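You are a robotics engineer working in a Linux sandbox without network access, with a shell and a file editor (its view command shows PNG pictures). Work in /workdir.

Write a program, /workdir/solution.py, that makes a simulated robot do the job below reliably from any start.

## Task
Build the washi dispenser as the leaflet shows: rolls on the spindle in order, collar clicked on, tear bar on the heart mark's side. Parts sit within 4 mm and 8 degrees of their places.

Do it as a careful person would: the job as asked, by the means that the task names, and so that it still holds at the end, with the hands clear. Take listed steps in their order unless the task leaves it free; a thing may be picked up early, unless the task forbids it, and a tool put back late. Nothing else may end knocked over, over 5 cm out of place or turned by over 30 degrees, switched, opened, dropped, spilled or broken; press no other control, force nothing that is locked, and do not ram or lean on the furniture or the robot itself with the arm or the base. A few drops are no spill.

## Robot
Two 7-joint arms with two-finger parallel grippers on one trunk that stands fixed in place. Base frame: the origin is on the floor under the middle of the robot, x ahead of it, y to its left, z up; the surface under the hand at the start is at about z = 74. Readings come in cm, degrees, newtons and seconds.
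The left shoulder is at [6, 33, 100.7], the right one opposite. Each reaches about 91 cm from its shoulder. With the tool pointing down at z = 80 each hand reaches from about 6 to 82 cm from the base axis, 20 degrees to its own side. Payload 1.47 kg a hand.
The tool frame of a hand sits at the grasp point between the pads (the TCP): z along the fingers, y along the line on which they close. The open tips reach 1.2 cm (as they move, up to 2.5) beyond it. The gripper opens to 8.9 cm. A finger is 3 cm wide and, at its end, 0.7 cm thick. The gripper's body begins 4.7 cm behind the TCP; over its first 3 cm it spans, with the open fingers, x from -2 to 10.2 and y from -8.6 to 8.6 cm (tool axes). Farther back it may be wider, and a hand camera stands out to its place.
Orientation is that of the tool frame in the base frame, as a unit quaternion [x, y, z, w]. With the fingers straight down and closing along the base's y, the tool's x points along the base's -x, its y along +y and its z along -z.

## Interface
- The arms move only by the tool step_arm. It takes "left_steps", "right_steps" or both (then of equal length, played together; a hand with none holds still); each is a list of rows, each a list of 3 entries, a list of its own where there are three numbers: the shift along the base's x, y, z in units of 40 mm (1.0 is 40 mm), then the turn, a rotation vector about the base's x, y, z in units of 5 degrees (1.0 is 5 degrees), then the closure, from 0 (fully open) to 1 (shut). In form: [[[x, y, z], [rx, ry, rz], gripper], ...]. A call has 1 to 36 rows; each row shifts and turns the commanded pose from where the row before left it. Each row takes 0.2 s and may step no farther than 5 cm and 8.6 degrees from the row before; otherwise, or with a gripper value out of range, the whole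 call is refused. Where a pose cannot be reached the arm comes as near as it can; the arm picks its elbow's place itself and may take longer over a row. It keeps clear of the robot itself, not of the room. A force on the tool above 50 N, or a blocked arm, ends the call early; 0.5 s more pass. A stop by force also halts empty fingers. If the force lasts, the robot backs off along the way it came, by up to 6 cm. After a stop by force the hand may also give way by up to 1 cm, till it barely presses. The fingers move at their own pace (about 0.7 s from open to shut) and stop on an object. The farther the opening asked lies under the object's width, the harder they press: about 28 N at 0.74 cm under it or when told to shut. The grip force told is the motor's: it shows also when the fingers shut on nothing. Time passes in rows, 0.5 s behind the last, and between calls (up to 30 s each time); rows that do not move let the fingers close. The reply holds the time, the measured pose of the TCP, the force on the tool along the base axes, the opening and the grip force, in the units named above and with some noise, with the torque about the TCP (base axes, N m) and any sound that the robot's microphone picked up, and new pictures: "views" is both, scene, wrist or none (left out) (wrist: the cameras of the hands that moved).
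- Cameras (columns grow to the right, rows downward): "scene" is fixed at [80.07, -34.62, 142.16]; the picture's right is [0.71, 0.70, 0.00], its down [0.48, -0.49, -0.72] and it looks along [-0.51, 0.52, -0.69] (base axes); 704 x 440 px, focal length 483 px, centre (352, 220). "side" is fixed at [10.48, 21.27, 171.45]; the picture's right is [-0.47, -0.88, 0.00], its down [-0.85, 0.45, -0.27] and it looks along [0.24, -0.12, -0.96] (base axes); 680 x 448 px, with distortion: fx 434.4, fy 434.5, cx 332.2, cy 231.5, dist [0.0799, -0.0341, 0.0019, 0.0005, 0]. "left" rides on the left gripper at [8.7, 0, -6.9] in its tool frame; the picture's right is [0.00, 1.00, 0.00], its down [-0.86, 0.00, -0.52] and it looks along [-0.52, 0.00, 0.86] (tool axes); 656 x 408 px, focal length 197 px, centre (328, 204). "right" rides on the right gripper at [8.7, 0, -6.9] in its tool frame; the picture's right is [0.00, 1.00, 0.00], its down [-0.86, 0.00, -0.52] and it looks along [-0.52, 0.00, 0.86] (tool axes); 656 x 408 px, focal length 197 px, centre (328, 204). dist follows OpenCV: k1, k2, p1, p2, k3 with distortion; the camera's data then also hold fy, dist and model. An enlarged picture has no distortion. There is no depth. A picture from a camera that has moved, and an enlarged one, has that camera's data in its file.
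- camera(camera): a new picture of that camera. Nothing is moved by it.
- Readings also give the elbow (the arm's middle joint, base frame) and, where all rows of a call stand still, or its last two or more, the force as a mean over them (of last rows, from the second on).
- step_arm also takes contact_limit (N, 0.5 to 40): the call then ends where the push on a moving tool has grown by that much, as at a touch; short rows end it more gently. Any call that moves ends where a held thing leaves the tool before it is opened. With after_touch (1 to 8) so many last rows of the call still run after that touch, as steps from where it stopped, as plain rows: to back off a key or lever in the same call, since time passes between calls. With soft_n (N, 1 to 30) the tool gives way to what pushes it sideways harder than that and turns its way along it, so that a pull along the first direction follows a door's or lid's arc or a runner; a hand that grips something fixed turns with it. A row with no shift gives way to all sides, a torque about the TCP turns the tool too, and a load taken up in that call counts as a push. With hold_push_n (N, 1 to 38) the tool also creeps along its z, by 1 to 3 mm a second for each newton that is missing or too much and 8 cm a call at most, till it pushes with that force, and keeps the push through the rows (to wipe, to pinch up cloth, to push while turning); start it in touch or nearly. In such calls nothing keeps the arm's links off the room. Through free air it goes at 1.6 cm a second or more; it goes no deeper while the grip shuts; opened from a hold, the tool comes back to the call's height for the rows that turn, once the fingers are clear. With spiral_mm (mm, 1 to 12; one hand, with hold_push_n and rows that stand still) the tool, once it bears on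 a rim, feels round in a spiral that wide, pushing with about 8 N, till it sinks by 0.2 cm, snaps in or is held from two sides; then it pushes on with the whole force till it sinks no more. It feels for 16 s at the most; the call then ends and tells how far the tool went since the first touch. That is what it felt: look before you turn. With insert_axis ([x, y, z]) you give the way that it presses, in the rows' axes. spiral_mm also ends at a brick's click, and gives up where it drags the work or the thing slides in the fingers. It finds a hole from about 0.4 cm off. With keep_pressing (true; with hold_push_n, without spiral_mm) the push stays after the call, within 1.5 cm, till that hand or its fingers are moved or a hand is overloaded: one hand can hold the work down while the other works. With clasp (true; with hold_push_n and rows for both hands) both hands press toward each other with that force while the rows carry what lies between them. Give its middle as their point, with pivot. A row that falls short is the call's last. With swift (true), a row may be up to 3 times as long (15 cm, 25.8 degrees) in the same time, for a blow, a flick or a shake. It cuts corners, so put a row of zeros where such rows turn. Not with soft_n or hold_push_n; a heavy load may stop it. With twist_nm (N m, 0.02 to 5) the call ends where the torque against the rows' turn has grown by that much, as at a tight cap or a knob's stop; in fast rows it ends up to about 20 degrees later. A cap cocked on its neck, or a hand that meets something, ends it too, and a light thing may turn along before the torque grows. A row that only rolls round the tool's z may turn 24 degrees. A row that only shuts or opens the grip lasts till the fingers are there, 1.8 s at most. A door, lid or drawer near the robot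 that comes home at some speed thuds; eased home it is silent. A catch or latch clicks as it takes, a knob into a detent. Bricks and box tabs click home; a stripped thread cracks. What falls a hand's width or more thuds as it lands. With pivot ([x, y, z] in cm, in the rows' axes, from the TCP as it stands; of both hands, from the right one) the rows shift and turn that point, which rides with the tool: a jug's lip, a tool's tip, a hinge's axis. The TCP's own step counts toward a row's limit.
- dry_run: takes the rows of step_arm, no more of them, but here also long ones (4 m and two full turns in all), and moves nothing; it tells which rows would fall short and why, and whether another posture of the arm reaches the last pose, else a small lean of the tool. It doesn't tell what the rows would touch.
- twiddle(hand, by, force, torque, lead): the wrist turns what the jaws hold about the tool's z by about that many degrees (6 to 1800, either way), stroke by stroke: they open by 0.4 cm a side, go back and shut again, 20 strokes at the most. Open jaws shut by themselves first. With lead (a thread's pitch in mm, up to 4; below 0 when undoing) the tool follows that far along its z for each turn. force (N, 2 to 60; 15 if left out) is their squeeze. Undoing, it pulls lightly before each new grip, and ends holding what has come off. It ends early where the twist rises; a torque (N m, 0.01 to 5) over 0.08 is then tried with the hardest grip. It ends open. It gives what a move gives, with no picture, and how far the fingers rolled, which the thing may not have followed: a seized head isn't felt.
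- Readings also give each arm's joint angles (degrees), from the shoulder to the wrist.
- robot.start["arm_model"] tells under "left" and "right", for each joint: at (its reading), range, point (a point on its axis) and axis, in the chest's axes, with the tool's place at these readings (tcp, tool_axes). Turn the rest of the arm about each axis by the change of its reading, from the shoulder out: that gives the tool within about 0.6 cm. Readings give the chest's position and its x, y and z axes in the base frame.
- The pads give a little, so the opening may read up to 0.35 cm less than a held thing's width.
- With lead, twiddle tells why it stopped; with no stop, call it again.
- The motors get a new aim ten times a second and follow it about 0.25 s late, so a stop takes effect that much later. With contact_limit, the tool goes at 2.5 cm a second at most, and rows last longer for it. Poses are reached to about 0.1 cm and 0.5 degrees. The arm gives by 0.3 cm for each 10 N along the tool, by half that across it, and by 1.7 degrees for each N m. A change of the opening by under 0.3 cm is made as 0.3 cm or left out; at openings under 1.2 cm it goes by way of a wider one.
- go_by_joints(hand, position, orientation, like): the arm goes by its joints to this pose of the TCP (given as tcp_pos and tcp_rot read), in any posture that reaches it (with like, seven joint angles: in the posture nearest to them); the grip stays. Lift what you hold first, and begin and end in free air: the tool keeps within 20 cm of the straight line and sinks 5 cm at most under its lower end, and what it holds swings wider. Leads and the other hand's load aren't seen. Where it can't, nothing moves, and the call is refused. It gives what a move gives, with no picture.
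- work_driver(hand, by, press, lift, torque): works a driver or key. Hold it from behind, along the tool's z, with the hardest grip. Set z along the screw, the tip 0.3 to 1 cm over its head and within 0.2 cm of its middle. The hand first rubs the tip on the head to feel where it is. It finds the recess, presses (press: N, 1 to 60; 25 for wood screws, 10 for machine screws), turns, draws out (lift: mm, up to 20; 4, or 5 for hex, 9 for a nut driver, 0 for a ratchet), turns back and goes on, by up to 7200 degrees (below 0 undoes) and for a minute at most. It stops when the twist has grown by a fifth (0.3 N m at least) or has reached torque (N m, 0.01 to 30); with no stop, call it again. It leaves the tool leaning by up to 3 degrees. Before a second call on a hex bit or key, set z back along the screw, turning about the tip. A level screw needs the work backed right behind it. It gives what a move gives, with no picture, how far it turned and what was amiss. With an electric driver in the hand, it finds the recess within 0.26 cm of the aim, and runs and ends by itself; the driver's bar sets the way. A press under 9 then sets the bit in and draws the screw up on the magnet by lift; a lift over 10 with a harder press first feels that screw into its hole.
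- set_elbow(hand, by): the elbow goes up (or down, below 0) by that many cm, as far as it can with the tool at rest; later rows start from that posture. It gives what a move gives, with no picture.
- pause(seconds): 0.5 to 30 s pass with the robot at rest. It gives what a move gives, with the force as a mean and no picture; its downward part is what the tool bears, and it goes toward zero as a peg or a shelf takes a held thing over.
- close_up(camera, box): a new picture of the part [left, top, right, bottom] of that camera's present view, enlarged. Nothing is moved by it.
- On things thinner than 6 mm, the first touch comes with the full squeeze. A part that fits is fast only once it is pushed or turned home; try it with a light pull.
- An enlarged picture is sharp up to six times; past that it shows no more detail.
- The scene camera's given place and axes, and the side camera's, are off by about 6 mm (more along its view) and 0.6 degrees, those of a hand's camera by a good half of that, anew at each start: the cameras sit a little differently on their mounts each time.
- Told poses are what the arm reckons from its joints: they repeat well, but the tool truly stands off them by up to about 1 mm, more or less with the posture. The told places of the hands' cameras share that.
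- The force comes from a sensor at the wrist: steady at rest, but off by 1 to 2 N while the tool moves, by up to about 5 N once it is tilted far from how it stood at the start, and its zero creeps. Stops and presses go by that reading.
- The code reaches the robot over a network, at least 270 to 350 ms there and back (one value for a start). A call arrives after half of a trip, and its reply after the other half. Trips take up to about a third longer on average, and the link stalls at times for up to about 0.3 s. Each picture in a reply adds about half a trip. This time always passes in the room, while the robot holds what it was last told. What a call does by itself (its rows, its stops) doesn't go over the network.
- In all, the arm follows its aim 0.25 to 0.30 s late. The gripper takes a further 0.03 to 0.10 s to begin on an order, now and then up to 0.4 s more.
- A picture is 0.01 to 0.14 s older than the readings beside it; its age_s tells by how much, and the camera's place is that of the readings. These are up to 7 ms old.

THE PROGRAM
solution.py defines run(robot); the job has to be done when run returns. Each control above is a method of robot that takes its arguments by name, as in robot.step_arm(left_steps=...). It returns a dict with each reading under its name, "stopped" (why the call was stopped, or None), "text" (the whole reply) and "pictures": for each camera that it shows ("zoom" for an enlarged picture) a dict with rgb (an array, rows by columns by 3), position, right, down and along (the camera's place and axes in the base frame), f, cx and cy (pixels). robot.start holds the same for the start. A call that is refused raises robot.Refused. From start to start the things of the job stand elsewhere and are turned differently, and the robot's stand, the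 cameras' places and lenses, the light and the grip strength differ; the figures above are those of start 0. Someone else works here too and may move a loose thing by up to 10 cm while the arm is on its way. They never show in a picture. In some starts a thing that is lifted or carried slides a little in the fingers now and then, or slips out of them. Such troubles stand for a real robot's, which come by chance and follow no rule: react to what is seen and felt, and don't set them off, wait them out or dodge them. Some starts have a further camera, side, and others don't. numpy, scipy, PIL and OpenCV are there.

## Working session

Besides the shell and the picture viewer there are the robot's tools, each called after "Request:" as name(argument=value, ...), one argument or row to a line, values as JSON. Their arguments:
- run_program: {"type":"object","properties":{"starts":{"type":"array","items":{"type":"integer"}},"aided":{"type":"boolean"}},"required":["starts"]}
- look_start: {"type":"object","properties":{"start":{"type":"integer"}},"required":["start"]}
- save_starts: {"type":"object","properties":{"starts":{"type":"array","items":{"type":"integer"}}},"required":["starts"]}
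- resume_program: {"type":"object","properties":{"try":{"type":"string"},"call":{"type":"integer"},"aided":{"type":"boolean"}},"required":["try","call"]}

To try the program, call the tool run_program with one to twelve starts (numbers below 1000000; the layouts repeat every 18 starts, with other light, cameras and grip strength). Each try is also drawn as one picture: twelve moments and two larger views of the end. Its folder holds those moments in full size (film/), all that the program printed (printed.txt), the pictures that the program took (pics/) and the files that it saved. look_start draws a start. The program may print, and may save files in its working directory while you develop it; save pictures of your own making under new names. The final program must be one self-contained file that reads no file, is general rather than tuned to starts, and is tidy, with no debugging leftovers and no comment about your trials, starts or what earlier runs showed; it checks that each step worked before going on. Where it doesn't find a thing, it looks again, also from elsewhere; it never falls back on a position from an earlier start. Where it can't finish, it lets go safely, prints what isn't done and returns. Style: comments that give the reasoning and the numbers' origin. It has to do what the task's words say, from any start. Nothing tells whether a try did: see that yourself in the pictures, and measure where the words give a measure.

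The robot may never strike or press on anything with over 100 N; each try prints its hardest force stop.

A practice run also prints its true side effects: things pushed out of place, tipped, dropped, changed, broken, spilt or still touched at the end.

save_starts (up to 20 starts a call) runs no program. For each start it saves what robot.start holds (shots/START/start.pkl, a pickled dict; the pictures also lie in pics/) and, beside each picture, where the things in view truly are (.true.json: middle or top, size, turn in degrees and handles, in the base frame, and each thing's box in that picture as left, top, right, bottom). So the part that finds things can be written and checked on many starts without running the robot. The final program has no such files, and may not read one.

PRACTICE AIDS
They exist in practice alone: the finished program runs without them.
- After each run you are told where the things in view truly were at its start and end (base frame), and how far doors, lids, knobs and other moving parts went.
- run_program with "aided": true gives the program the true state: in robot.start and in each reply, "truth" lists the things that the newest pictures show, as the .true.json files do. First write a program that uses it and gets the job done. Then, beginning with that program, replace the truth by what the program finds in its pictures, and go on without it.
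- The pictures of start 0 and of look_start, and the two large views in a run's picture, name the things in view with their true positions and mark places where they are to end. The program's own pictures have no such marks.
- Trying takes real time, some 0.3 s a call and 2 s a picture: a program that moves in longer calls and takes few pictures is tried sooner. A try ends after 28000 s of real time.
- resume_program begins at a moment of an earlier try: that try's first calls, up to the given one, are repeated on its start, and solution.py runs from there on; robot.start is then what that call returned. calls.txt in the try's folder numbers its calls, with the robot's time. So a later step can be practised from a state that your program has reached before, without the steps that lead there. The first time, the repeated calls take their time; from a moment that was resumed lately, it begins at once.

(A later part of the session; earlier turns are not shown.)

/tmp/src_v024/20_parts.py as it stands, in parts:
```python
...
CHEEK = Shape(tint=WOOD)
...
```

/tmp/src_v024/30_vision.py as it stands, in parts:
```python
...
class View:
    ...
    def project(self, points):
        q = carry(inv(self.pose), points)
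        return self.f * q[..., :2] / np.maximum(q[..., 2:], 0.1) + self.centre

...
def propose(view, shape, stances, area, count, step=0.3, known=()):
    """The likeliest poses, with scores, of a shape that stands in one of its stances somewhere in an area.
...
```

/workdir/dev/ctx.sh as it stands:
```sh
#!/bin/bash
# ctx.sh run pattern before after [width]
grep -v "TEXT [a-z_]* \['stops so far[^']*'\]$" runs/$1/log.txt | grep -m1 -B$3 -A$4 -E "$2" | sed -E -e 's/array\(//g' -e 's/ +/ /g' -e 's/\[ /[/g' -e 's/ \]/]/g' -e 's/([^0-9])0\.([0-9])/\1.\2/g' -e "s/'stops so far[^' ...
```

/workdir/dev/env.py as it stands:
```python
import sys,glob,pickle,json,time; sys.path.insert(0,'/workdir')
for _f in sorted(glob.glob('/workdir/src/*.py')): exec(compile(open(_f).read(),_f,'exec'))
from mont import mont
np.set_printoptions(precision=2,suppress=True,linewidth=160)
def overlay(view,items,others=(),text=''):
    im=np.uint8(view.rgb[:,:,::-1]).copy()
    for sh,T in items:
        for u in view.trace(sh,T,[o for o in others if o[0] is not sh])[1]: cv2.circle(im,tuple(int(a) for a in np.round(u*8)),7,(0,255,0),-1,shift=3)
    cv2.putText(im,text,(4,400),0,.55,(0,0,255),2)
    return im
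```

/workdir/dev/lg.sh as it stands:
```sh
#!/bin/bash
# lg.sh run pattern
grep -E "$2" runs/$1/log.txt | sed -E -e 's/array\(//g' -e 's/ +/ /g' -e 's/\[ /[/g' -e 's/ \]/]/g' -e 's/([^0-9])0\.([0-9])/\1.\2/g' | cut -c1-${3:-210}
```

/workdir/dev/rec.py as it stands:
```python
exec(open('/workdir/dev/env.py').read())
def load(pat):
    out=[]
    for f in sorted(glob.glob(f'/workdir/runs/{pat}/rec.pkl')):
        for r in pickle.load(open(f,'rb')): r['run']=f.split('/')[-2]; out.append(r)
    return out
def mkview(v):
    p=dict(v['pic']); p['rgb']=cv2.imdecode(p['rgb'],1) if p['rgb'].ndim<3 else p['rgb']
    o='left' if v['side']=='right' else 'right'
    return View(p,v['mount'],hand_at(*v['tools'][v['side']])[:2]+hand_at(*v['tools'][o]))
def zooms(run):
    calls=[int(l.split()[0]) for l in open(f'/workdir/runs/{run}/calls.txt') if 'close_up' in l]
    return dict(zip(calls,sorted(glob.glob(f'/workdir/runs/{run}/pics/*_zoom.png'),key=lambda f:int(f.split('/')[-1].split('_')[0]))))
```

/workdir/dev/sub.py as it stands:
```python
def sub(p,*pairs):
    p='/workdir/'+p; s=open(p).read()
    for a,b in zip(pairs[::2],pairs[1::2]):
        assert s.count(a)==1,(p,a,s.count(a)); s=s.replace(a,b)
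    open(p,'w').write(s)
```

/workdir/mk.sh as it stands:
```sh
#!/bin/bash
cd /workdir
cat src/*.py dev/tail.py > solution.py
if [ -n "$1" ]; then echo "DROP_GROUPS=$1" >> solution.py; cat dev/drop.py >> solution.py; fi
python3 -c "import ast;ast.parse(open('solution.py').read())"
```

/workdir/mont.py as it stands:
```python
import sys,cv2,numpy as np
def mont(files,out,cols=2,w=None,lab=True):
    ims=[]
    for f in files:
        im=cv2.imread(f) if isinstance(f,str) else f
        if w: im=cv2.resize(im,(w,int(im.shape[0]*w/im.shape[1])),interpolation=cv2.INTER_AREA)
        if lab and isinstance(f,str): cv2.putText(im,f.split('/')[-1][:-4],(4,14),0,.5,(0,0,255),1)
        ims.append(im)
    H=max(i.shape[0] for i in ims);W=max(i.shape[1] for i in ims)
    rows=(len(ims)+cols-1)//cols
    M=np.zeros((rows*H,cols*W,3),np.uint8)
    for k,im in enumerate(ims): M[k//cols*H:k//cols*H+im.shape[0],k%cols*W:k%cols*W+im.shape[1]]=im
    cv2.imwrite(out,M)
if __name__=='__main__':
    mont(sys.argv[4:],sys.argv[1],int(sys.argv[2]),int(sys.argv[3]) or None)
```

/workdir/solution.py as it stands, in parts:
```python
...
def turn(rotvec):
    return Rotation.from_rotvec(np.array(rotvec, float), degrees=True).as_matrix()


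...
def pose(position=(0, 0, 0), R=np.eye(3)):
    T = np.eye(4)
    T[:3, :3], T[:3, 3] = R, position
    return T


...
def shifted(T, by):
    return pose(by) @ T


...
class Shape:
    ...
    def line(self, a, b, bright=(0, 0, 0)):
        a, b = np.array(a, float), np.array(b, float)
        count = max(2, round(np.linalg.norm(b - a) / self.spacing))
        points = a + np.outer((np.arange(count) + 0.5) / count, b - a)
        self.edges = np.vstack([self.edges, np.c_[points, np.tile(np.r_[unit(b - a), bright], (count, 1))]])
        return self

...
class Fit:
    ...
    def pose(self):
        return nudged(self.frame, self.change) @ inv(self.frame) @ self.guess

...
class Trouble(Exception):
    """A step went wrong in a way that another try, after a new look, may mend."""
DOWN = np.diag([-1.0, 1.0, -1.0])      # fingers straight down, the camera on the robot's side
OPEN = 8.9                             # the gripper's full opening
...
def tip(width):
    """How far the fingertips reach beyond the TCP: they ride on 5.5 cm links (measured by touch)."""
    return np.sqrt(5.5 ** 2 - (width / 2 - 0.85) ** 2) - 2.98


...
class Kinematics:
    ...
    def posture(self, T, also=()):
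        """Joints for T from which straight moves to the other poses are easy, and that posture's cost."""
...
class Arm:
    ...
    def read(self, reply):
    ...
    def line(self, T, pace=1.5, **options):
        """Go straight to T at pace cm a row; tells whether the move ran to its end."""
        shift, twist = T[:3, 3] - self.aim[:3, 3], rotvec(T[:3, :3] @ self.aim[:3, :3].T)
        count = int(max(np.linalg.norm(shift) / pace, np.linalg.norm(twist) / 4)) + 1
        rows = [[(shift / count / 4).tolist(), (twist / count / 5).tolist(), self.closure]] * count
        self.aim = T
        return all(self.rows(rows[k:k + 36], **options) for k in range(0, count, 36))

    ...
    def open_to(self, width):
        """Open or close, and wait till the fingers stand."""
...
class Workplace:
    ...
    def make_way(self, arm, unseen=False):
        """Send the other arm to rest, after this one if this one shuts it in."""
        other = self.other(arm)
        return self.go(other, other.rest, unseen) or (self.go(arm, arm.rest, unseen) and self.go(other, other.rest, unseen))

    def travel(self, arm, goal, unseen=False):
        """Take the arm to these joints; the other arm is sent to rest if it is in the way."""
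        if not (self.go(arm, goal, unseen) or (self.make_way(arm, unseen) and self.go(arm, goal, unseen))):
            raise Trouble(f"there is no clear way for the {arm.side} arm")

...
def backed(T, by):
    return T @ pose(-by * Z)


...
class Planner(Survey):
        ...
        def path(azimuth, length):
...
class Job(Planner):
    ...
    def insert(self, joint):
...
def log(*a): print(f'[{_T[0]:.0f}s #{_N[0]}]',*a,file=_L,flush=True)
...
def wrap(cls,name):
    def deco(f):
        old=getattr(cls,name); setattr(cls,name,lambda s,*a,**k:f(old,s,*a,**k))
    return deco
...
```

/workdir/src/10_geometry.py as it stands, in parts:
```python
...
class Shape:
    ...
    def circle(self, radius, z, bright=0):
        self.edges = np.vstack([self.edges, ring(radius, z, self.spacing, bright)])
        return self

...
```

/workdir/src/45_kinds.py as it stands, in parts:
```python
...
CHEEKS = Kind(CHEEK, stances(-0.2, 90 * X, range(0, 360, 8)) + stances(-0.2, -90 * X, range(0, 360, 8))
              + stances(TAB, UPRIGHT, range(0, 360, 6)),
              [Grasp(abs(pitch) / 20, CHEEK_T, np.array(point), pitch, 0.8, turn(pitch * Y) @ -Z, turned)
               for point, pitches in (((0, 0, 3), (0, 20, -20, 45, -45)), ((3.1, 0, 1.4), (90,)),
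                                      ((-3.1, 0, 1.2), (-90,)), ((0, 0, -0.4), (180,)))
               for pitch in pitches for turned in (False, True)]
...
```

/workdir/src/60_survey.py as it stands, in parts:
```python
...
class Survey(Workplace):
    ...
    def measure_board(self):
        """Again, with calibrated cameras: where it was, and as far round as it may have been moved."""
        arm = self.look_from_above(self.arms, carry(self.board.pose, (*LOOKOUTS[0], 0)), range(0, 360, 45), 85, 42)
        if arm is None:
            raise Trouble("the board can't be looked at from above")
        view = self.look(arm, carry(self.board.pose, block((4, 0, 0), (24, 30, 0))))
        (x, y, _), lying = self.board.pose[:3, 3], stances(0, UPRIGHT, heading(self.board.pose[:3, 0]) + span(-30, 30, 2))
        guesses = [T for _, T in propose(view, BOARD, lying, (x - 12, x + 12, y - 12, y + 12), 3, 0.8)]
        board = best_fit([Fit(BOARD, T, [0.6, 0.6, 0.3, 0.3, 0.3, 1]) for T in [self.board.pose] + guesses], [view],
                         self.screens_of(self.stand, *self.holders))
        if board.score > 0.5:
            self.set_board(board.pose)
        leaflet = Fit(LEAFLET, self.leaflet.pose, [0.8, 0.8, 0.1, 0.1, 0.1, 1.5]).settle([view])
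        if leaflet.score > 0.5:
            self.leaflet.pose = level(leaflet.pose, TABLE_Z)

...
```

```bash
cd /workdir && python3 - <<'EOF'
import sys
sys.path.insert(0,'dev')
from sub import sub
sub('src/60_survey.py','''        if arm is None:
            raise Trouble("the board can't be looked at from above")
''','''        if arm is None:
            return
''')
EOF
cat > dev/knock.py <<'EOF'
# ---- dev only: on some starts shove the board instead of dropping parts
@wrap(Job,'insist')
def _(old,s,action):
    name=action.args[0].part.name if hasattr(action,'args') else ''
    key=(round(s.board.pose[0,3]),round(s.board.pose[1,3])) if s.board.pose is not None else None
    if KNOCKS.get(key)==name:
        del KNOCKS[key]; arm=s.arms[0]; T=s.board.pose@pose((-17,12,-.7+tip(0)),turn(90*Z)@DOWN)
        q=arm.kin.posture(backed(T,10),(T,))[0]; s.make_way(arm); s.travel(arm,q); arm.open_to(0); arm.line(T,.5,contact_limit=5)
        arm.line(shifted(arm.aim,4.5*X),.3,contact_limit=30); arm.line(shifted(arm.tool,10*Z-X),.5); arm.open_to(OPEN); log('KNOCKED')
    return old(s,action)
EOF
./mk.sh "[['first cheek','second cheek'],['first cheek','tear bar','collar']]" && echo "KNOCKS={(49,7):'orange roll',(54,-3):'tear bar'}" >> solution.py && cat dev/knock.py >> solution.py && python3 -c "import ast;ast.parse(open('solution.py').read())"
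```

```text
(no output)
```

Request:
run_program(
  starts=[370,375,380,369,382,383],
)

```text
start 370: the program ran to its end; ended at 1586 s after 762 calls; force stops 0; side effects: none; picture: runs/026_start370/film.png
truly, at the start (base frame, cm): dispenser cheek middle [30.2, 16.4, 78.7], turned -90.0 degrees; dispenser cheek middle [36.2, 16.4, 78.7], turned -90.0 degrees; tear bar middle [45.7, 16.0, 76.5], turned -90.0 degrees; roll spindle middle [45.8, -18.5, 76.7], turned 173.0 degrees; washi roll middle [39.0, -17.6, 75.8], turned 38.0 degrees; washi roll middle [52.9, -21.5, 75.8], turned 12.0 degrees; washi roll middle [34.4, -26.0, 75.8], turned 73.0 degrees; washi roll middle [25.6, -13.3, 75.8], turned 0.0 degrees; washi roll middle [24.9, -6.2, 75.8], turned 107.0 degrees; spindle collar middle [46.1, 2.5, 75.6], turned -150.0 degrees; folded teal t-shirt middle [58.2, -43.4, 77.0], turned -89.0 degrees; folded teal t-shirt middle [58.8, -42.9, 75.0], turned -91.0 degrees; dispenser kit board middle [39.2, -3.0, 75.4], turned -90.0 degrees; dispenser base middle [34.2, -3.0, 76.0], turned -90.0 degrees; yellow t-shirt middle [61.4, 38.3, 77.7], its own corners (two of the hem, then the upper outer ends) [[62.8, 33.4, 74.5], [56.8, 35.2, 74.6], [52.7, 38.1, 74.5], [62.7, 41.8, 74.6]], the middle of its top edge [56.8, 36.5, 79.1], 18% lying open; t-shirt basket middle [60.2, 38.0, 77.2], turned 0.0 degrees
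truly, at the end (base frame, cm): dispenser cheek middle [49.9, 2.3, 78.4], turned 143.0 degrees; dispenser cheek middle [34.3, -8.6, 79.0], turned 0.0 degrees; tear bar middle [45.7, 16.0, 76.5], turned -90.0 degrees; roll spindle middle [49.2, -8.5, 81.9], turned -166.0 degrees; washi roll middle [49.2, -8.6, 78.8], turned 55.0 degrees; washi roll middle [49.3, -8.5, 80.3], turned 11.0 degrees; washi roll middle [49.2, -8.5, 81.8], turned 61.0 degrees; washi roll middle [49.2, -8.5, 83.3], turned 45.0 degrees; washi roll middle [49.3, -8.5, 84.8], turned 166.0 degrees; spindle collar middle [49.2, -8.5, 86.5], turned -166.0 degrees; folded teal t-shirt middle [58.2, -43.4, 77.0], turned -89.0 degrees; yellow t-shirt middle [61.4, 38.3, 77.7], its own corners (two of the hem, then the upper outer ends) [[62.8, 33.4, 74.5], [56.8, 35.2, 74.6], [52.7, 38.1, 74.5], [62.7, 41.8, 74.6]], the middle of its top edge [56.8, 36.5, 79.1], 18% lying open; t-shirt basket middle [60.2, 38.0, 77.2], turned 0.0 degrees; folded teal t-shirt middle [58.8, -42.9, 75.0], turned -91.0 degrees
the second cheek has left the fingers
the fingers closed to 0.0 cm on the second cheek
the fingers closed to 0.0 cm on the second cheek
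the fingers had no room at the second cheek
the fingers had no room at the second cheek
the fingers had no room at the second cheek
the fingers had no room at the second cheek
the fingers had no room at the second cheek
Not done: set the second cheek in; lay the spindle in the notches; set the tear bar in; check the dispenser

start 375: the program ran to its end; ended at 933 s after 440 calls; force stops 0; side effects: none; picture: runs/026_start375/film.png
truly, at the start (base frame, cm): dispenser cheek middle [45.2, 16.4, 78.7], turned -90.0 degrees; dispenser cheek middle [51.2, 16.4, 78.7], turned -90.0 degrees; tear bar middle [60.7, 16.0, 76.5], turned -90.0 degrees; roll spindle middle [58.9, 4.7, 76.7], turned 55.0 degrees; washi roll middle [42.0, -24.6, 75.8], turned 89.0 degrees; washi roll middle [55.7, -20.1, 75.8], turned 62.0 degrees; washi roll middle [65.8, -24.1, 75.8], turned 142.0 degrees; washi roll middle [44.3, -14.2, 75.8], turned 113.0 degrees; washi roll middle [59.9, -12.3, 75.8], turned 91.0 degrees; spindle collar middle [69.9, -15.3, 75.3], turned 117.0 degrees; dispenser base middle [49.2, -3.0, 76.0], turned -90.0 degrees; dispenser kit board middle [54.2, -3.0, 75.4], turned -90.0 degrees; folded teal t-shirt middle [73.2, -43.4, 77.0], turned -89.0 degrees; folded teal t-shirt middle [73.8, -42.8, 75.0], turned -91.0 degrees
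truly, at the end (base frame, cm): dispenser cheek middle [50.0, 2.5, 79.0], turned -1.0 degrees; dispenser cheek middle [49.8, -8.6, 79.0], turned -1.0 degrees; tear bar middle [46.8, -3.0, 80.3], turned -91.0 degrees; roll spindle middle [51.2, -3.1, 81.0], turned 0.0 degrees; washi roll middle [51.2, 0.1, 81.0], turned 180.0 degrees; washi roll middle [51.2, -1.5, 81.0], turned 0.0 degrees; washi roll middle [51.2, -3.2, 81.0], turned 0.0 degrees; washi roll middle [51.2, -4.7, 81.0], turned 0.0 degrees; washi roll middle [51.2, -6.2, 81.0], turned 0.0 degrees; spindle collar middle [51.1, -7.6, 81.0], turned 0.0 degrees
the collar has left the fingers
the second cheek has left the fingers
The dispenser is built.

start 380: the program ran to its end; ended at 964 s after 471 calls; force stops 0; side effects: none; picture: runs/026_start380/film.png
truly, at the start (base frame, cm): dispenser cheek middle [40.2, 16.4, 78.7], turned -90.0 degrees; dispenser cheek middle [46.2, 16.4, 78.7], turned -90.0 degrees; tear bar middle [55.7, 16.0, 76.5], turned -90.0 degrees; roll spindle middle [48.7, 9.2, 77.2], turned 141.0 degrees; washi roll middle [33.3, -13.4, 75.5], turned 127.0 degrees; washi roll middle [55.4, -26.3, 75.8], turned 124.0 degrees; washi roll middle [64.7, 0.2, 75.6], turned 50.0 degrees; washi roll middle [63.0, -15.7, 75.8], turned 82.0 degrees; washi roll middle [55.9, 0.7, 75.8], turned 136.0 degrees; spindle collar middle [53.4, -6.8, 75.6], turned -81.0 degrees; dispenser base middle [44.2, -3.0, 76.0], turned -90.0 degrees; dispenser kit board middle [49.2, -3.0, 75.4], turned -90.0 degrees
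truly, at the end (base frame, cm): dispenser cheek middle [45.0, 2.4, 79.0], turned -3.0 degrees; dispenser cheek middle [44.4, -8.7, 79.0], turned -3.0 degrees; tear bar middle [41.6, -3.0, 80.3], turned -93.0 degrees; roll spindle middle [46.0, -3.2, 81.0], turned -3.0 degrees; washi roll middle [46.1, 0.0, 81.0], turned 177.0 degrees; washi roll middle [46.0, -1.8, 81.0], turned 177.0 degrees; washi roll middle [46.0, -3.3, 81.0], turned -3.0 degrees; washi roll middle [45.9, -4.8, 81.0], turned -3.0 degrees; washi roll middle [45.8, -6.3, 81.0], turned -3.0 degrees; spindle collar middle [45.7, -7.7, 81.0], turned -3.0 degrees
the collar has left the fingers
the second cheek has left the fingers
The dispenser is built.

start 369: the program ran to its end; ended at 1146 s after 556 calls; force stops 0; side effects: none; picture: runs/026_start369/film.png
truly, at the start (base frame, cm): dispenser cheek middle [40.2, 26.4, 78.7], turned -90.0 degrees; dispenser cheek middle [46.2, 26.4, 78.7], turned -90.0 degrees; tear bar middle [55.7, 26.0, 76.5], turned -90.0 degrees; roll spindle middle [56.0, 15.4, 76.7], turned -105.0 degrees; washi roll middle [37.2, -19.2, 75.8], turned -38.0 degrees; washi roll middle [63.9, -5.2, 75.8], turned -71.0 degrees; washi roll middle [34.4, 9.0, 75.8], turned 129.0 degrees; washi roll middle [34.3, -8.9, 75.8], turned -175.0 degrees; washi roll middle [56.6, 7.3, 75.8], turned 176.0 degrees; spindle collar middle [53.2, -8.9, 75.6], turned -112.0 degrees; dispenser base middle [44.2, 7.0, 76.0], turned -90.0 degrees; dispenser kit board middle [49.2, 7.0, 75.4], turned -90.0 degrees
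truly, at the end (base frame, cm): dispenser cheek middle [45.3, 12.5, 79.0], turned -1.0 degrees; dispenser cheek middle [45.1, 1.5, 79.0], turned -1.0 degrees; tear bar middle [42.1, 7.1, 80.3], turned -91.0 degrees; roll spindle middle [46.5, 7.1, 81.0], turned 179.0 degrees; washi roll middle [46.6, 10.2, 81.0], turned -1.0 degrees; washi roll middle [46.6, 8.4, 81.0], turned -1.0 degrees; washi roll middle [46.5, 6.9, 81.0], turned -1.0 degrees; washi roll middle [46.5, 5.4, 81.0], turned 179.0 degrees; washi roll middle [46.5, 3.9, 81.0], turned 179.0 degrees; spindle collar middle [46.4, 2.6, 81.0], turned -1.0 degrees; dispenser base middle [45.0, 7.0, 76.0], turned -91.0 degrees
the heart mark is not to be seen
the first cheek has left the fingers
The dispenser is built.

start 382: the program ran to its end; ended at 1707 s after 1053 calls; force stops 0; side effects: none; picture: runs/026_start382/film.png
truly, at the start (base frame, cm): dispenser cheek middle [30.2, 21.4, 78.7], turned -90.0 degrees; dispenser cheek middle [36.2, 21.4, 78.7], turned -90.0 degrees; tear bar middle [45.7, 21.0, 76.5], turned -90.0 degrees; roll spindle middle [41.2, 5.4, 76.7], turned 6.0 degrees; washi roll middle [27.9, -25.9, 75.8], turned 40.0 degrees; washi roll middle [36.0, -19.7, 75.8], turned 47.0 degrees; washi roll middle [52.3, -9.3, 75.8], turned 104.0 degrees; washi roll middle [32.7, -9.3, 75.8], turned 76.0 degrees; washi roll middle [23.7, -7.4, 75.7], turned -8.0 degrees; spindle collar middle [44.5, 5.5, 75.6], turned 20.0 degrees; dispenser base middle [34.2, 2.0, 76.0], turned -90.0 degrees; dispenser kit board middle [39.2, 2.0, 75.4], turned -90.0 degrees; folded teal t-shirt middle [58.2, -38.4, 77.0], turned -89.0 degrees; folded teal t-shirt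 middle [58.8, -37.8, 75.0], turned -91.0 degrees; dispenser leaflet middle [71.1, 7.2, 87.3], turned -100.0 degrees
truly, at the end (base frame, cm): dispenser cheek middle [34.4, 7.7, 79.0], turned 0.0 degrees; dispenser cheek middle [30.9, -8.6, 76.3], turned 16.0 degrees; tear bar middle [31.4, 2.4, 79.4], turned -89.0 degrees; roll spindle middle [35.9, 2.0, 79.9], turned 60.0 degrees; washi roll middle [35.8, 4.9, 80.5], turned -2.0 degrees; washi roll middle [35.8, 3.3, 80.1], turned -134.0 degrees; washi roll middle [35.9, 1.8, 79.8], turned -173.0 degrees; washi roll middle [35.9, 0.4, 79.5], turned -170.0 degrees; washi roll middle [35.9, -1.1, 79.3], turned 8.0 degrees; spindle collar middle [36.0, -2.4, 79.0], turned -10.0 degrees; folded teal t-shirt middle [58.2, -38.4, 77.0], turned -89.0 degrees; folded teal t-shirt middle [58.8, -37.8, 75.0], turned -91.0 degrees; yellow t-shirt middle [61.3, 43.3, 77.7], its own corners (two of the hem, then the upper outer ends) [[62.8, 38.5, 74.5], [56.8, 40.2, 74.6], [52.6, 43.1, 74.5], [62.6, 46.8, 74.6]], the middle of its top edge [56.8, 41.5, 79.1], 18% lying open
the second cheek has left the fingers
the fingers had no room at the second cheek
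the tear bar has left the fingers
the tear bar and its place can't be made out
not found: base
not found: base
not found: base
not found: base
not found: base
not found: base
Not done: set the tear bar in; check the dispenser

start 383: the program ran to its end; ended at 836 s after 432 calls; force stops 0; side effects: none; picture: runs/026_start383/film.png
truly, at the start (base frame, cm): dispenser cheek middle [30.2, 21.4, 78.7], turned -90.0 degrees; dispenser cheek middle [36.2, 21.4, 78.7], turned -90.0 degrees; tear bar middle [45.7, 21.0, 76.5], turned -90.0 degrees; roll spindle middle [41.1, 16.6, 76.7], turned 176.0 degrees; washi roll middle [52.4, -18.2, 75.8], turned -170.0 degrees; washi roll middle [31.9, -22.7, 75.8], turned -17.0 degrees; washi roll middle [45.6, 2.4, 75.8], turned 179.0 degrees; washi roll middle [55.0, -11.2, 75.5], turned -24.0 degrees; washi roll middle [39.5, -10.1, 75.8], turned 78.0 degrees; spindle collar middle [26.2, -10.2, 75.6], turned -23.0 degrees; dispenser kit board middle [39.2, 2.0, 75.4], turned -90.0 degrees; dispenser base middle [34.2, 2.0, 76.0], turned -90.0 degrees; folded teal t-shirt middle [58.2, -38.4, 77.0], turned -89.0 degrees; folded teal t-shirt middle [58.8, -37.8, 75.0], turned -91.0 degrees; yellow t-shirt middle [61.3, 43.3, 77.7], its own corners (two of the hem, then the upper outer ends) [[62.8, 38.5, 74.5], [56.8, 40.2, 74.6], [52.6, 43.1, 74.5], [62.6, 46.8, 74.6]], the middle of its top edge [56.8, 41.5, 79.1], 18% lying open; t-shirt basket middle [60.2, 43.0, 77.2], turned 0.0 degrees
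truly, at the end (base frame, cm): dispenser cheek middle [34.3, 7.6, 79.0], turned 0.0 degrees; dispenser cheek middle [34.3, -3.6, 79.0], turned 0.0 degrees; tear bar middle [31.3, 2.0, 80.3], turned -90.0 degrees; roll spindle middle [35.7, 2.0, 81.0], turned 180.0 degrees; washi roll middle [35.7, 5.1, 81.0], turned 180.0 degrees; washi roll middle [35.7, 3.6, 81.0], turned 0.0 degrees; washi roll middle [35.7, 1.8, 81.0], turned 180.0 degrees; washi roll middle [35.7, 0.3, 81.0], turned 0.0 degrees; washi roll middle [35.7, -1.2, 81.0], turned 180.0 degrees; spindle collar middle [35.7, -2.5, 81.0], turned 0.0 degrees; folded teal t-shirt middle [58.2, -38.4, 77.0], turned -89.0 degrees; folded teal t-shirt middle [58.8, -37.8, 75.0], turned -91.0 degrees; yellow t-shirt middle [61.3, 43.3, 77.7], its own corners (two of the hem, then the upper outer ends) [[62.8, 38.5, 74.5], [56.8, 40.2, 74.6], [52.6, 43.1, 74.5], [62.6, 46.8, 74.6]], the middle of its top edge [56.8, 41.5, 79.1], 18% lying open
the collar has left the fingers
the second cheek has left the fingers
The dispenser is built.
```

```bash
cd /workdir && dev/lg.sh 026_start382 'DROP |PLAN|TROUBLE|STEP|CONFIRM|LOWER|sight|heard' 200 | sed -n '/DROP s/,$p' | head -34
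```

```text
[613s #296] DROP second cheek [34.05 7.49 81.]
[615s #297] TROUBLE the second cheek has left the fingers
[651s #316] PLAN none second cheek [36.17 9.55 77.12] [-109.68 17.57 -25.41] .0s
[651s #316] PLAND second cheek right [30.35 11.13 77.54] [15. 0. 0.] True 1.4s
[686s #327] TROUBLE the fingers had no room at the second cheek
[716s #344] PLANH second cheek left 6.6 [32.24 -12.19 85.29] [0. 0. 4.69] [0. 0. -1.] 2.8s
[716s #344] PLANH second cheek left 7.1 [42.23 .82 91.29] [0. 0. 4.69] [0. 0. -1.] 2.1s
[716s #344] PLANH second cheek right 6.3 [42.25 -17.57 85.29] [0. 0. 4.69] [0. 0. -1.] 2.0s
[716s #344] PLANH second cheek right 6.4 [42.25 -17.57 85.29] [0. 0. 4.69] [0. 0. -1.] 2.9s
[716s #344] PLAN second cheek left [29. 12. -0. 125. -0. 43. 108.] w 5.0 G [0. -2.12 -1.7] [0. 1. 0.] open 6.8 9.8s
[744s #353] PLANH second cheek left 6.6 [32.25 -12.11 85.12] [0. 0. 4.69] [0. 0. -1.] 1.9s
[794s #376] sight second cheek 2 .7 583 [-.1 .11 -.01 .51 .26 -.19] | host .81 813 [.13 .07 .02 -.28 .15 -.33] | obs [[.08, .04, -.02])] 
[802s #379] LOWER second cheek True height .0 off [.01 .05 .03]
[811s #386] CONFIRM second cheek 2 .81 575 [.09 .02 .01 .07 .08 -.07] | host .79 721 [-.01 -0. -.01 .07 .1 -.02] | obs [[.16, .01, -.03])] ('ERR', [.1 , .02, .02]), np.float64(.1))
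[816s #388] STEP spindle
[816s #388] PLAN spindle left [17. 30. 2. 100. 47. 69. -126.] w 4.2 G [1.13 0. .28] [-.71 0. -.71] open 6.0 12.5s
[861s #405] sight spindle 2 .48 508 [-.12 .04 .24 -.53 .17 -.53] | host .7 1287 [-.01 -.17 .02 .18 -.36 -.05] | obs [[-.06, .12, .04])] 
[872s #408] LOWER spindle True height .0 off [.01 0. -.16]
[880s #415] CONFIRM spindle 2 .65 437 [-.04 .05 .04 .14 .33 0.] | host .66 979 [-.01 .01 -.01 .02 -.08 -.07] | obs [[-.17, .01, .04])] ('ERR', [-.03, -.05, -.04]), np.float64(.4))
[887s #417] STEP tear bar
[887s #417] PLAN tear bar left [15. -0. -0. 140. 4. 39. -79.] w .3 G [0. 0. 1.98] [0. 0. -1.] open 2.1 .3s
[909s #430] DROP tear bar [31.17 1.91 87.43]
[911s #431] TROUBLE the tear bar has left the fingers
[970s #467] PLAN tear bar left [55. -1. 0. 135. -11. 55. -33.] w .3 G [1.5 0. 1.98] [0. 0. -1.] open 1.3 .3s
[994s #481] sight tear bar 2 .81 381 [.35 .01 -.9 -.22 6.73 -.17] | host .27 1114 [.03 .09 .04 .53 .29 .58] | obs [[.01, .39, .19])] 
[999s #485] sight tear bar 2 .79 381 [-.02 -0. .05 .04 .14 .04] | host .24 1153 [.06 .09 -.04 .67 .25 .35] | obs [[0. , .36, .13])] 
[1003s #488] sight tear bar 2 .79 374 [.02 -.01 -.03 -.01 .11 .03] | host .24 1149 [.06 .06 .01 .4 .18 .51] | obs [[.02, .39, .19])] 
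[1003s #488] TROUBLE the tear bar and its place can't be made out
[1116s #583] TROUBLE not found: base
[1229s #674] TROUBLE not found: base
[1339s #765] TROUBLE not found: base
[1449s #857] TROUBLE not found: base
[1558s #948] TROUBLE not found: base
[1668s #1040] TROUBLE not found: base
```

```bash
cd /workdir && dev/lg.sh 026_start370 'DROP |PLAN|TROUBLE|VERIFY|heard|RECOG second' 150 | sed -n '/DROP s/,$p' | head -40
```

```text
[612s #301] DROP second cheek [39.56 11.4 85.21]
[614s #302] TROUBLE the second cheek has left the fingers
[662s #342] RECOG second cheek [47.06 38.99 75.56] [.06 -.05 1.] [1. 0. -.06]
[679s #344] RECOG second cheek [47.33 37.21 79.4] [.01 .86 -.5] [-1. -0. -.02]
[693s #348] VERIFY second cheek [47.06 38.99 75.56] REFUTED
[699s #356] RECOG second cheek [47.39 38.42 75.46] [-.01 -.01 1.] [1. 0. .01]
[699s #357] RECOG second cheek [47.39 40.92 75.45] [-.01 -0. 1.] [1. -0. .01]
[721s #361] RECOG second cheek [47.36 43.12 78.35] [0. -1. .04] [1. 0. .01]
[726s #363] VERIFY second cheek [47.39 40.92 75.45] REFUTED
[760s #387] RECOG second cheek [18.73 .73 75.92] [.23 .21 .95] [-.97 -0. .24]
[785s #393] RECOG second cheek [19.32 4. 78.27] [0. -.98 .19] [1. 0. .02]
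[785s #393] VERIFY second cheek [18.73 .73 75.92] REFUTED
[795s #402] RECOG second cheek [18.77 1.32 76.] [.23 .25 .94] [-.97 -0. .24]
[814s #409] RECOG second cheek [28.58 16.03 76.61] [-.01 .46 .89] [1. 0. .01]
[819s #411] RECOG second cheek [28.6 15.73 79.05] [-.01 .5 -.87] [1. 0. -.01]
[828s #415] VERIFY second cheek [28.58 16.03 76.61] REFUTED
[833s #423] RECOG second cheek [19.98 17.34 76.41] [.17 .49 .86] [-.98 0. .19]
[854s #427] RECOG second cheek [20.26 17.31 76.37] [.26 .48 .84] [-.95 -0. .3]
[854s #427] VERIFY second cheek [19.98 17.34 76.41] [.29 6.71]
[854s #427] PLAN second cheek left [2. -36. -2. 171. 31. 66. 78.] w .6 G [0. 0. 4.69] [0. 0. -1.] open 2.4 .2s
[868s #434] TROUBLE the fingers closed to .0 cm on the second cheek
[929s #469] RECOG second cheek [20.78 17.48 74.76] [.51 .48 .72] [-.82 -0. .58]
[931s #471] RECOG second cheek [20.38 17.03 76.44] [.2 .87 .46] [-.92 -0. .39]
[936s #473] RECOG second cheek [21.05 16.97 76.25] [.19 .86 .47] [-.93 -0. .37]
[936s #473] VERIFY second cheek [20.78 17.48 74.76] [1.6 33.72]
[936s #473] PLAN second cheek left [-30. -1. -0. 164. 42. 74. -142.] w .6 G [0. 0. 4.69] [0. 0. -1.] open 2.4 .1s
[954s #480] TROUBLE the fingers closed to .0 cm on the second cheek
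[1023s #518] RECOG second cheek [21.58 16.96 75.9] [.28 .88 .4] [-.82 -0. .58]
[1026s #520] RECOG second cheek [20.24 16.4 75.72] [.27 .68 .68] [-.93 -.01 .37]
[1031s #522] RECOG second cheek [21.25 16.02 78.28] [-.18 .89 -.43] [-.93 -0. .38]
[1043s #525] VERIFY second cheek [21.58 16.96 75.9] REFUTED
[1052s #534] RECOG second cheek [47.09 38.58 75.51] [.06 -.02 1.] [1. 0. -.06]
[1082s #540] VERIFY second cheek [47.09 38.58 75.51] REFUTED
[1088s #548] RECOG second cheek [47.36 38.56 75.45] [-.01 -0. 1.] [1. 0. .01]
[1088s #549] RECOG second cheek [47.36 40.6 75.46] [-.01 .01 1.] [1. -0. .01]
[1113s #553] RECOG second cheek [47.41 40.64 75.47] [-.01 .01 1.] [1. 0. .01]
[1113s #553] VERIFY second cheek [47.36 40.6 75.46] [.06 .38]
[1113s #553] PLAN none second cheek [47.41 40.64 75.47] [.24 -1.04 -89.84] .0s
[1113s #553] PLAND second cheek 12.3s
[1113s #553] TROUBLE the fingers had no room at the second cheek
```

```bash
cd /workdir && dev/lg.sh 026_start370 'proposals|examine second' 150 | sed -n '/\[6[2-6]/p' | head -12; dev/ctx.sh 026_start382 'PLAN tear bar left \[55' 3 22 150 | grep -v ROUTE;  python3 mont.py v/a.png 3 640 $(ls runs/026_start370/o33*second* | tail -2)  runs/026_start370/r427* runs/026_start370/r553* $(ls runs/026_start382/o46[7-9]*tear* runs/026_start382/o470*tear* 2>/dev/null| tail -1) runs/026_start382/o481*
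```

```text
[54s #37] proposals spindle [(.27, [46, -18, 76]), (.17, [25, -6, 80]), (.12, [34, 13, 83]), (.09, [26, -13, 83]), (.07, [62, -10, 83]), (.07, [28, -1
[623s #310] examine second cheek .07 314 [39.42 11.13 85.09] [.05 -.01 1.] d [.36 4.74]
[623s #311] examine second cheek .39 187 [30.64 16.42 77.15] [.25 .01 .97] d [.49 14.71]
[623s #316] proposals second cheek [(.14, [60, -10, 79]), (.12, [29, -31, 76]), (.12, [25, -4, 75]), (.12, [25, -1, 75]), (.11, [61, -15, 76]), (.1, [
[623s #317] examine second cheek .33 378 [59.76 -9.85 78.39] [.07 .04 1.] d [.49 6.78]
[623s #318] examine second cheek .1 385 [28.92 -31.34 76.34] [.06 -.02 1.] d [.15 9.96]
[623s #319] examine second cheek .04 239 [25.71 -3.75 74.39] [-.14 .99 -.02] d [.97 4.73]
[623s #320] examine second cheek .04 290 [25.55 -1.35 74.66] [-.07 1. -.04] d [.67 8.65]
[623s #321] examine second cheek .3 381 [60.73 -14.59 76.38] [-.05 .07 1.] d [.29 5.36]
[623s #322] examine second cheek .05 284 [38.91 11.45 85.28] [-.04 .01 1.] d [.64 4.11]
[623s #323] examine second cheek .34 176 [30.38 16.66 77.22] [.28 .06 .96] d [.48 16.57]
[623s #327] proposals second cheek [(.13, [60, -10, 79]), (.12, [25, -3, 75]), (.12, [29, -31, 76]), (.12, [25, -1, 75]), (.11, [61, -15, 76]), (.1, [
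```

View /workdir/v/a.png

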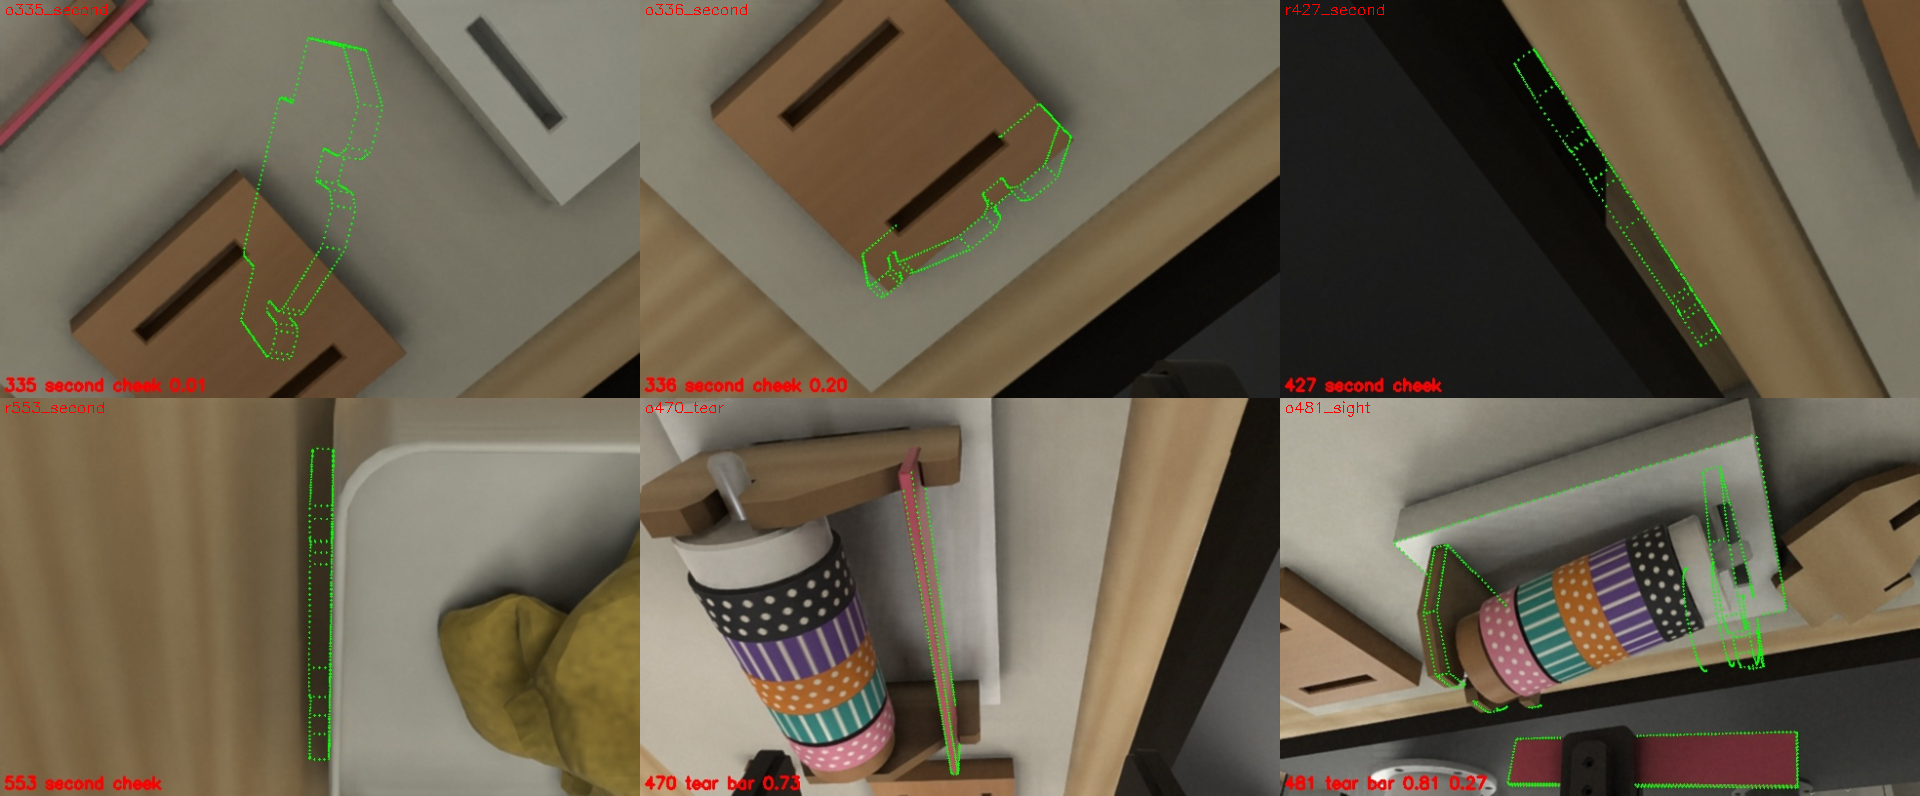

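```bash
cd /workdir && cat > dev/t370.py <<'EOF'
exec(open('/workdir/dev/rec.py').read())
R=[r for r in load('026_start370') if r['what']=='tiles' and r['n']>300]
ims=[]
for r in R[:5]:
    for v,spot in r['tiles']:
        if abs(spot[0]-49.9)<12 and abs(spot[1]-2.3)<16:
            w=mkview(v); im=np.uint8(w.rgb[:,:,::-1]).copy(); u=w.project(np.array([[49.9,2.3,78.4]]))[0]; cv2.circle(im,tuple(int(a) for a in u),60,(0,0,255),1); ims.append(im)
            P=propose(w,CHEEK,CHEEKS.stances,(44,56,-4,8),3); print(r['n'],w.eye,[(round(float(a),2),T[:3,3].round(1).tolist()) for a,T in P])
cv2.imwrite('v/a.png',np.hstack(ims[:1]+ims[2:4]))
EOF
python3 dev/t370.py
```

```text
313 [ 41.76  -0.73 117.69] [(0.15, [50.3, 2.3, 76.4]), (0.11, [51.5, 1.1, 76.4]), (0.11, [50.9, 6.8, 74.8])]
324 [ 41.76  -0.73 117.69] [(0.13, [50.3, 2.3, 76.4]), (0.11, [51.5, 1.1, 76.4]), (0.1, [47.3, 0.8, 74.8])]
337 [ 49.98  12.52 116.69] [(0.13, [49.7, 1.7, 76.4]), (0.11, [51.2, -3.4, 76.4]), (0.1, [48.2, -0.4, 74.8])]
352 [ 47.36  11.29 116.6 ] [(0.11, [50.0, 2.0, 76.4]), (0.09, [50.0, -2.5, 76.4]), (0.09, [50.6, 3.8, 76.4])]
367 [ 50.01  17.64 116.66] [(0.15, [49.7, 2.0, 76.4]), (0.11, [50.0, 4.7, 74.8]), (0.1, [48.5, -2.2, 74.8])]
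```

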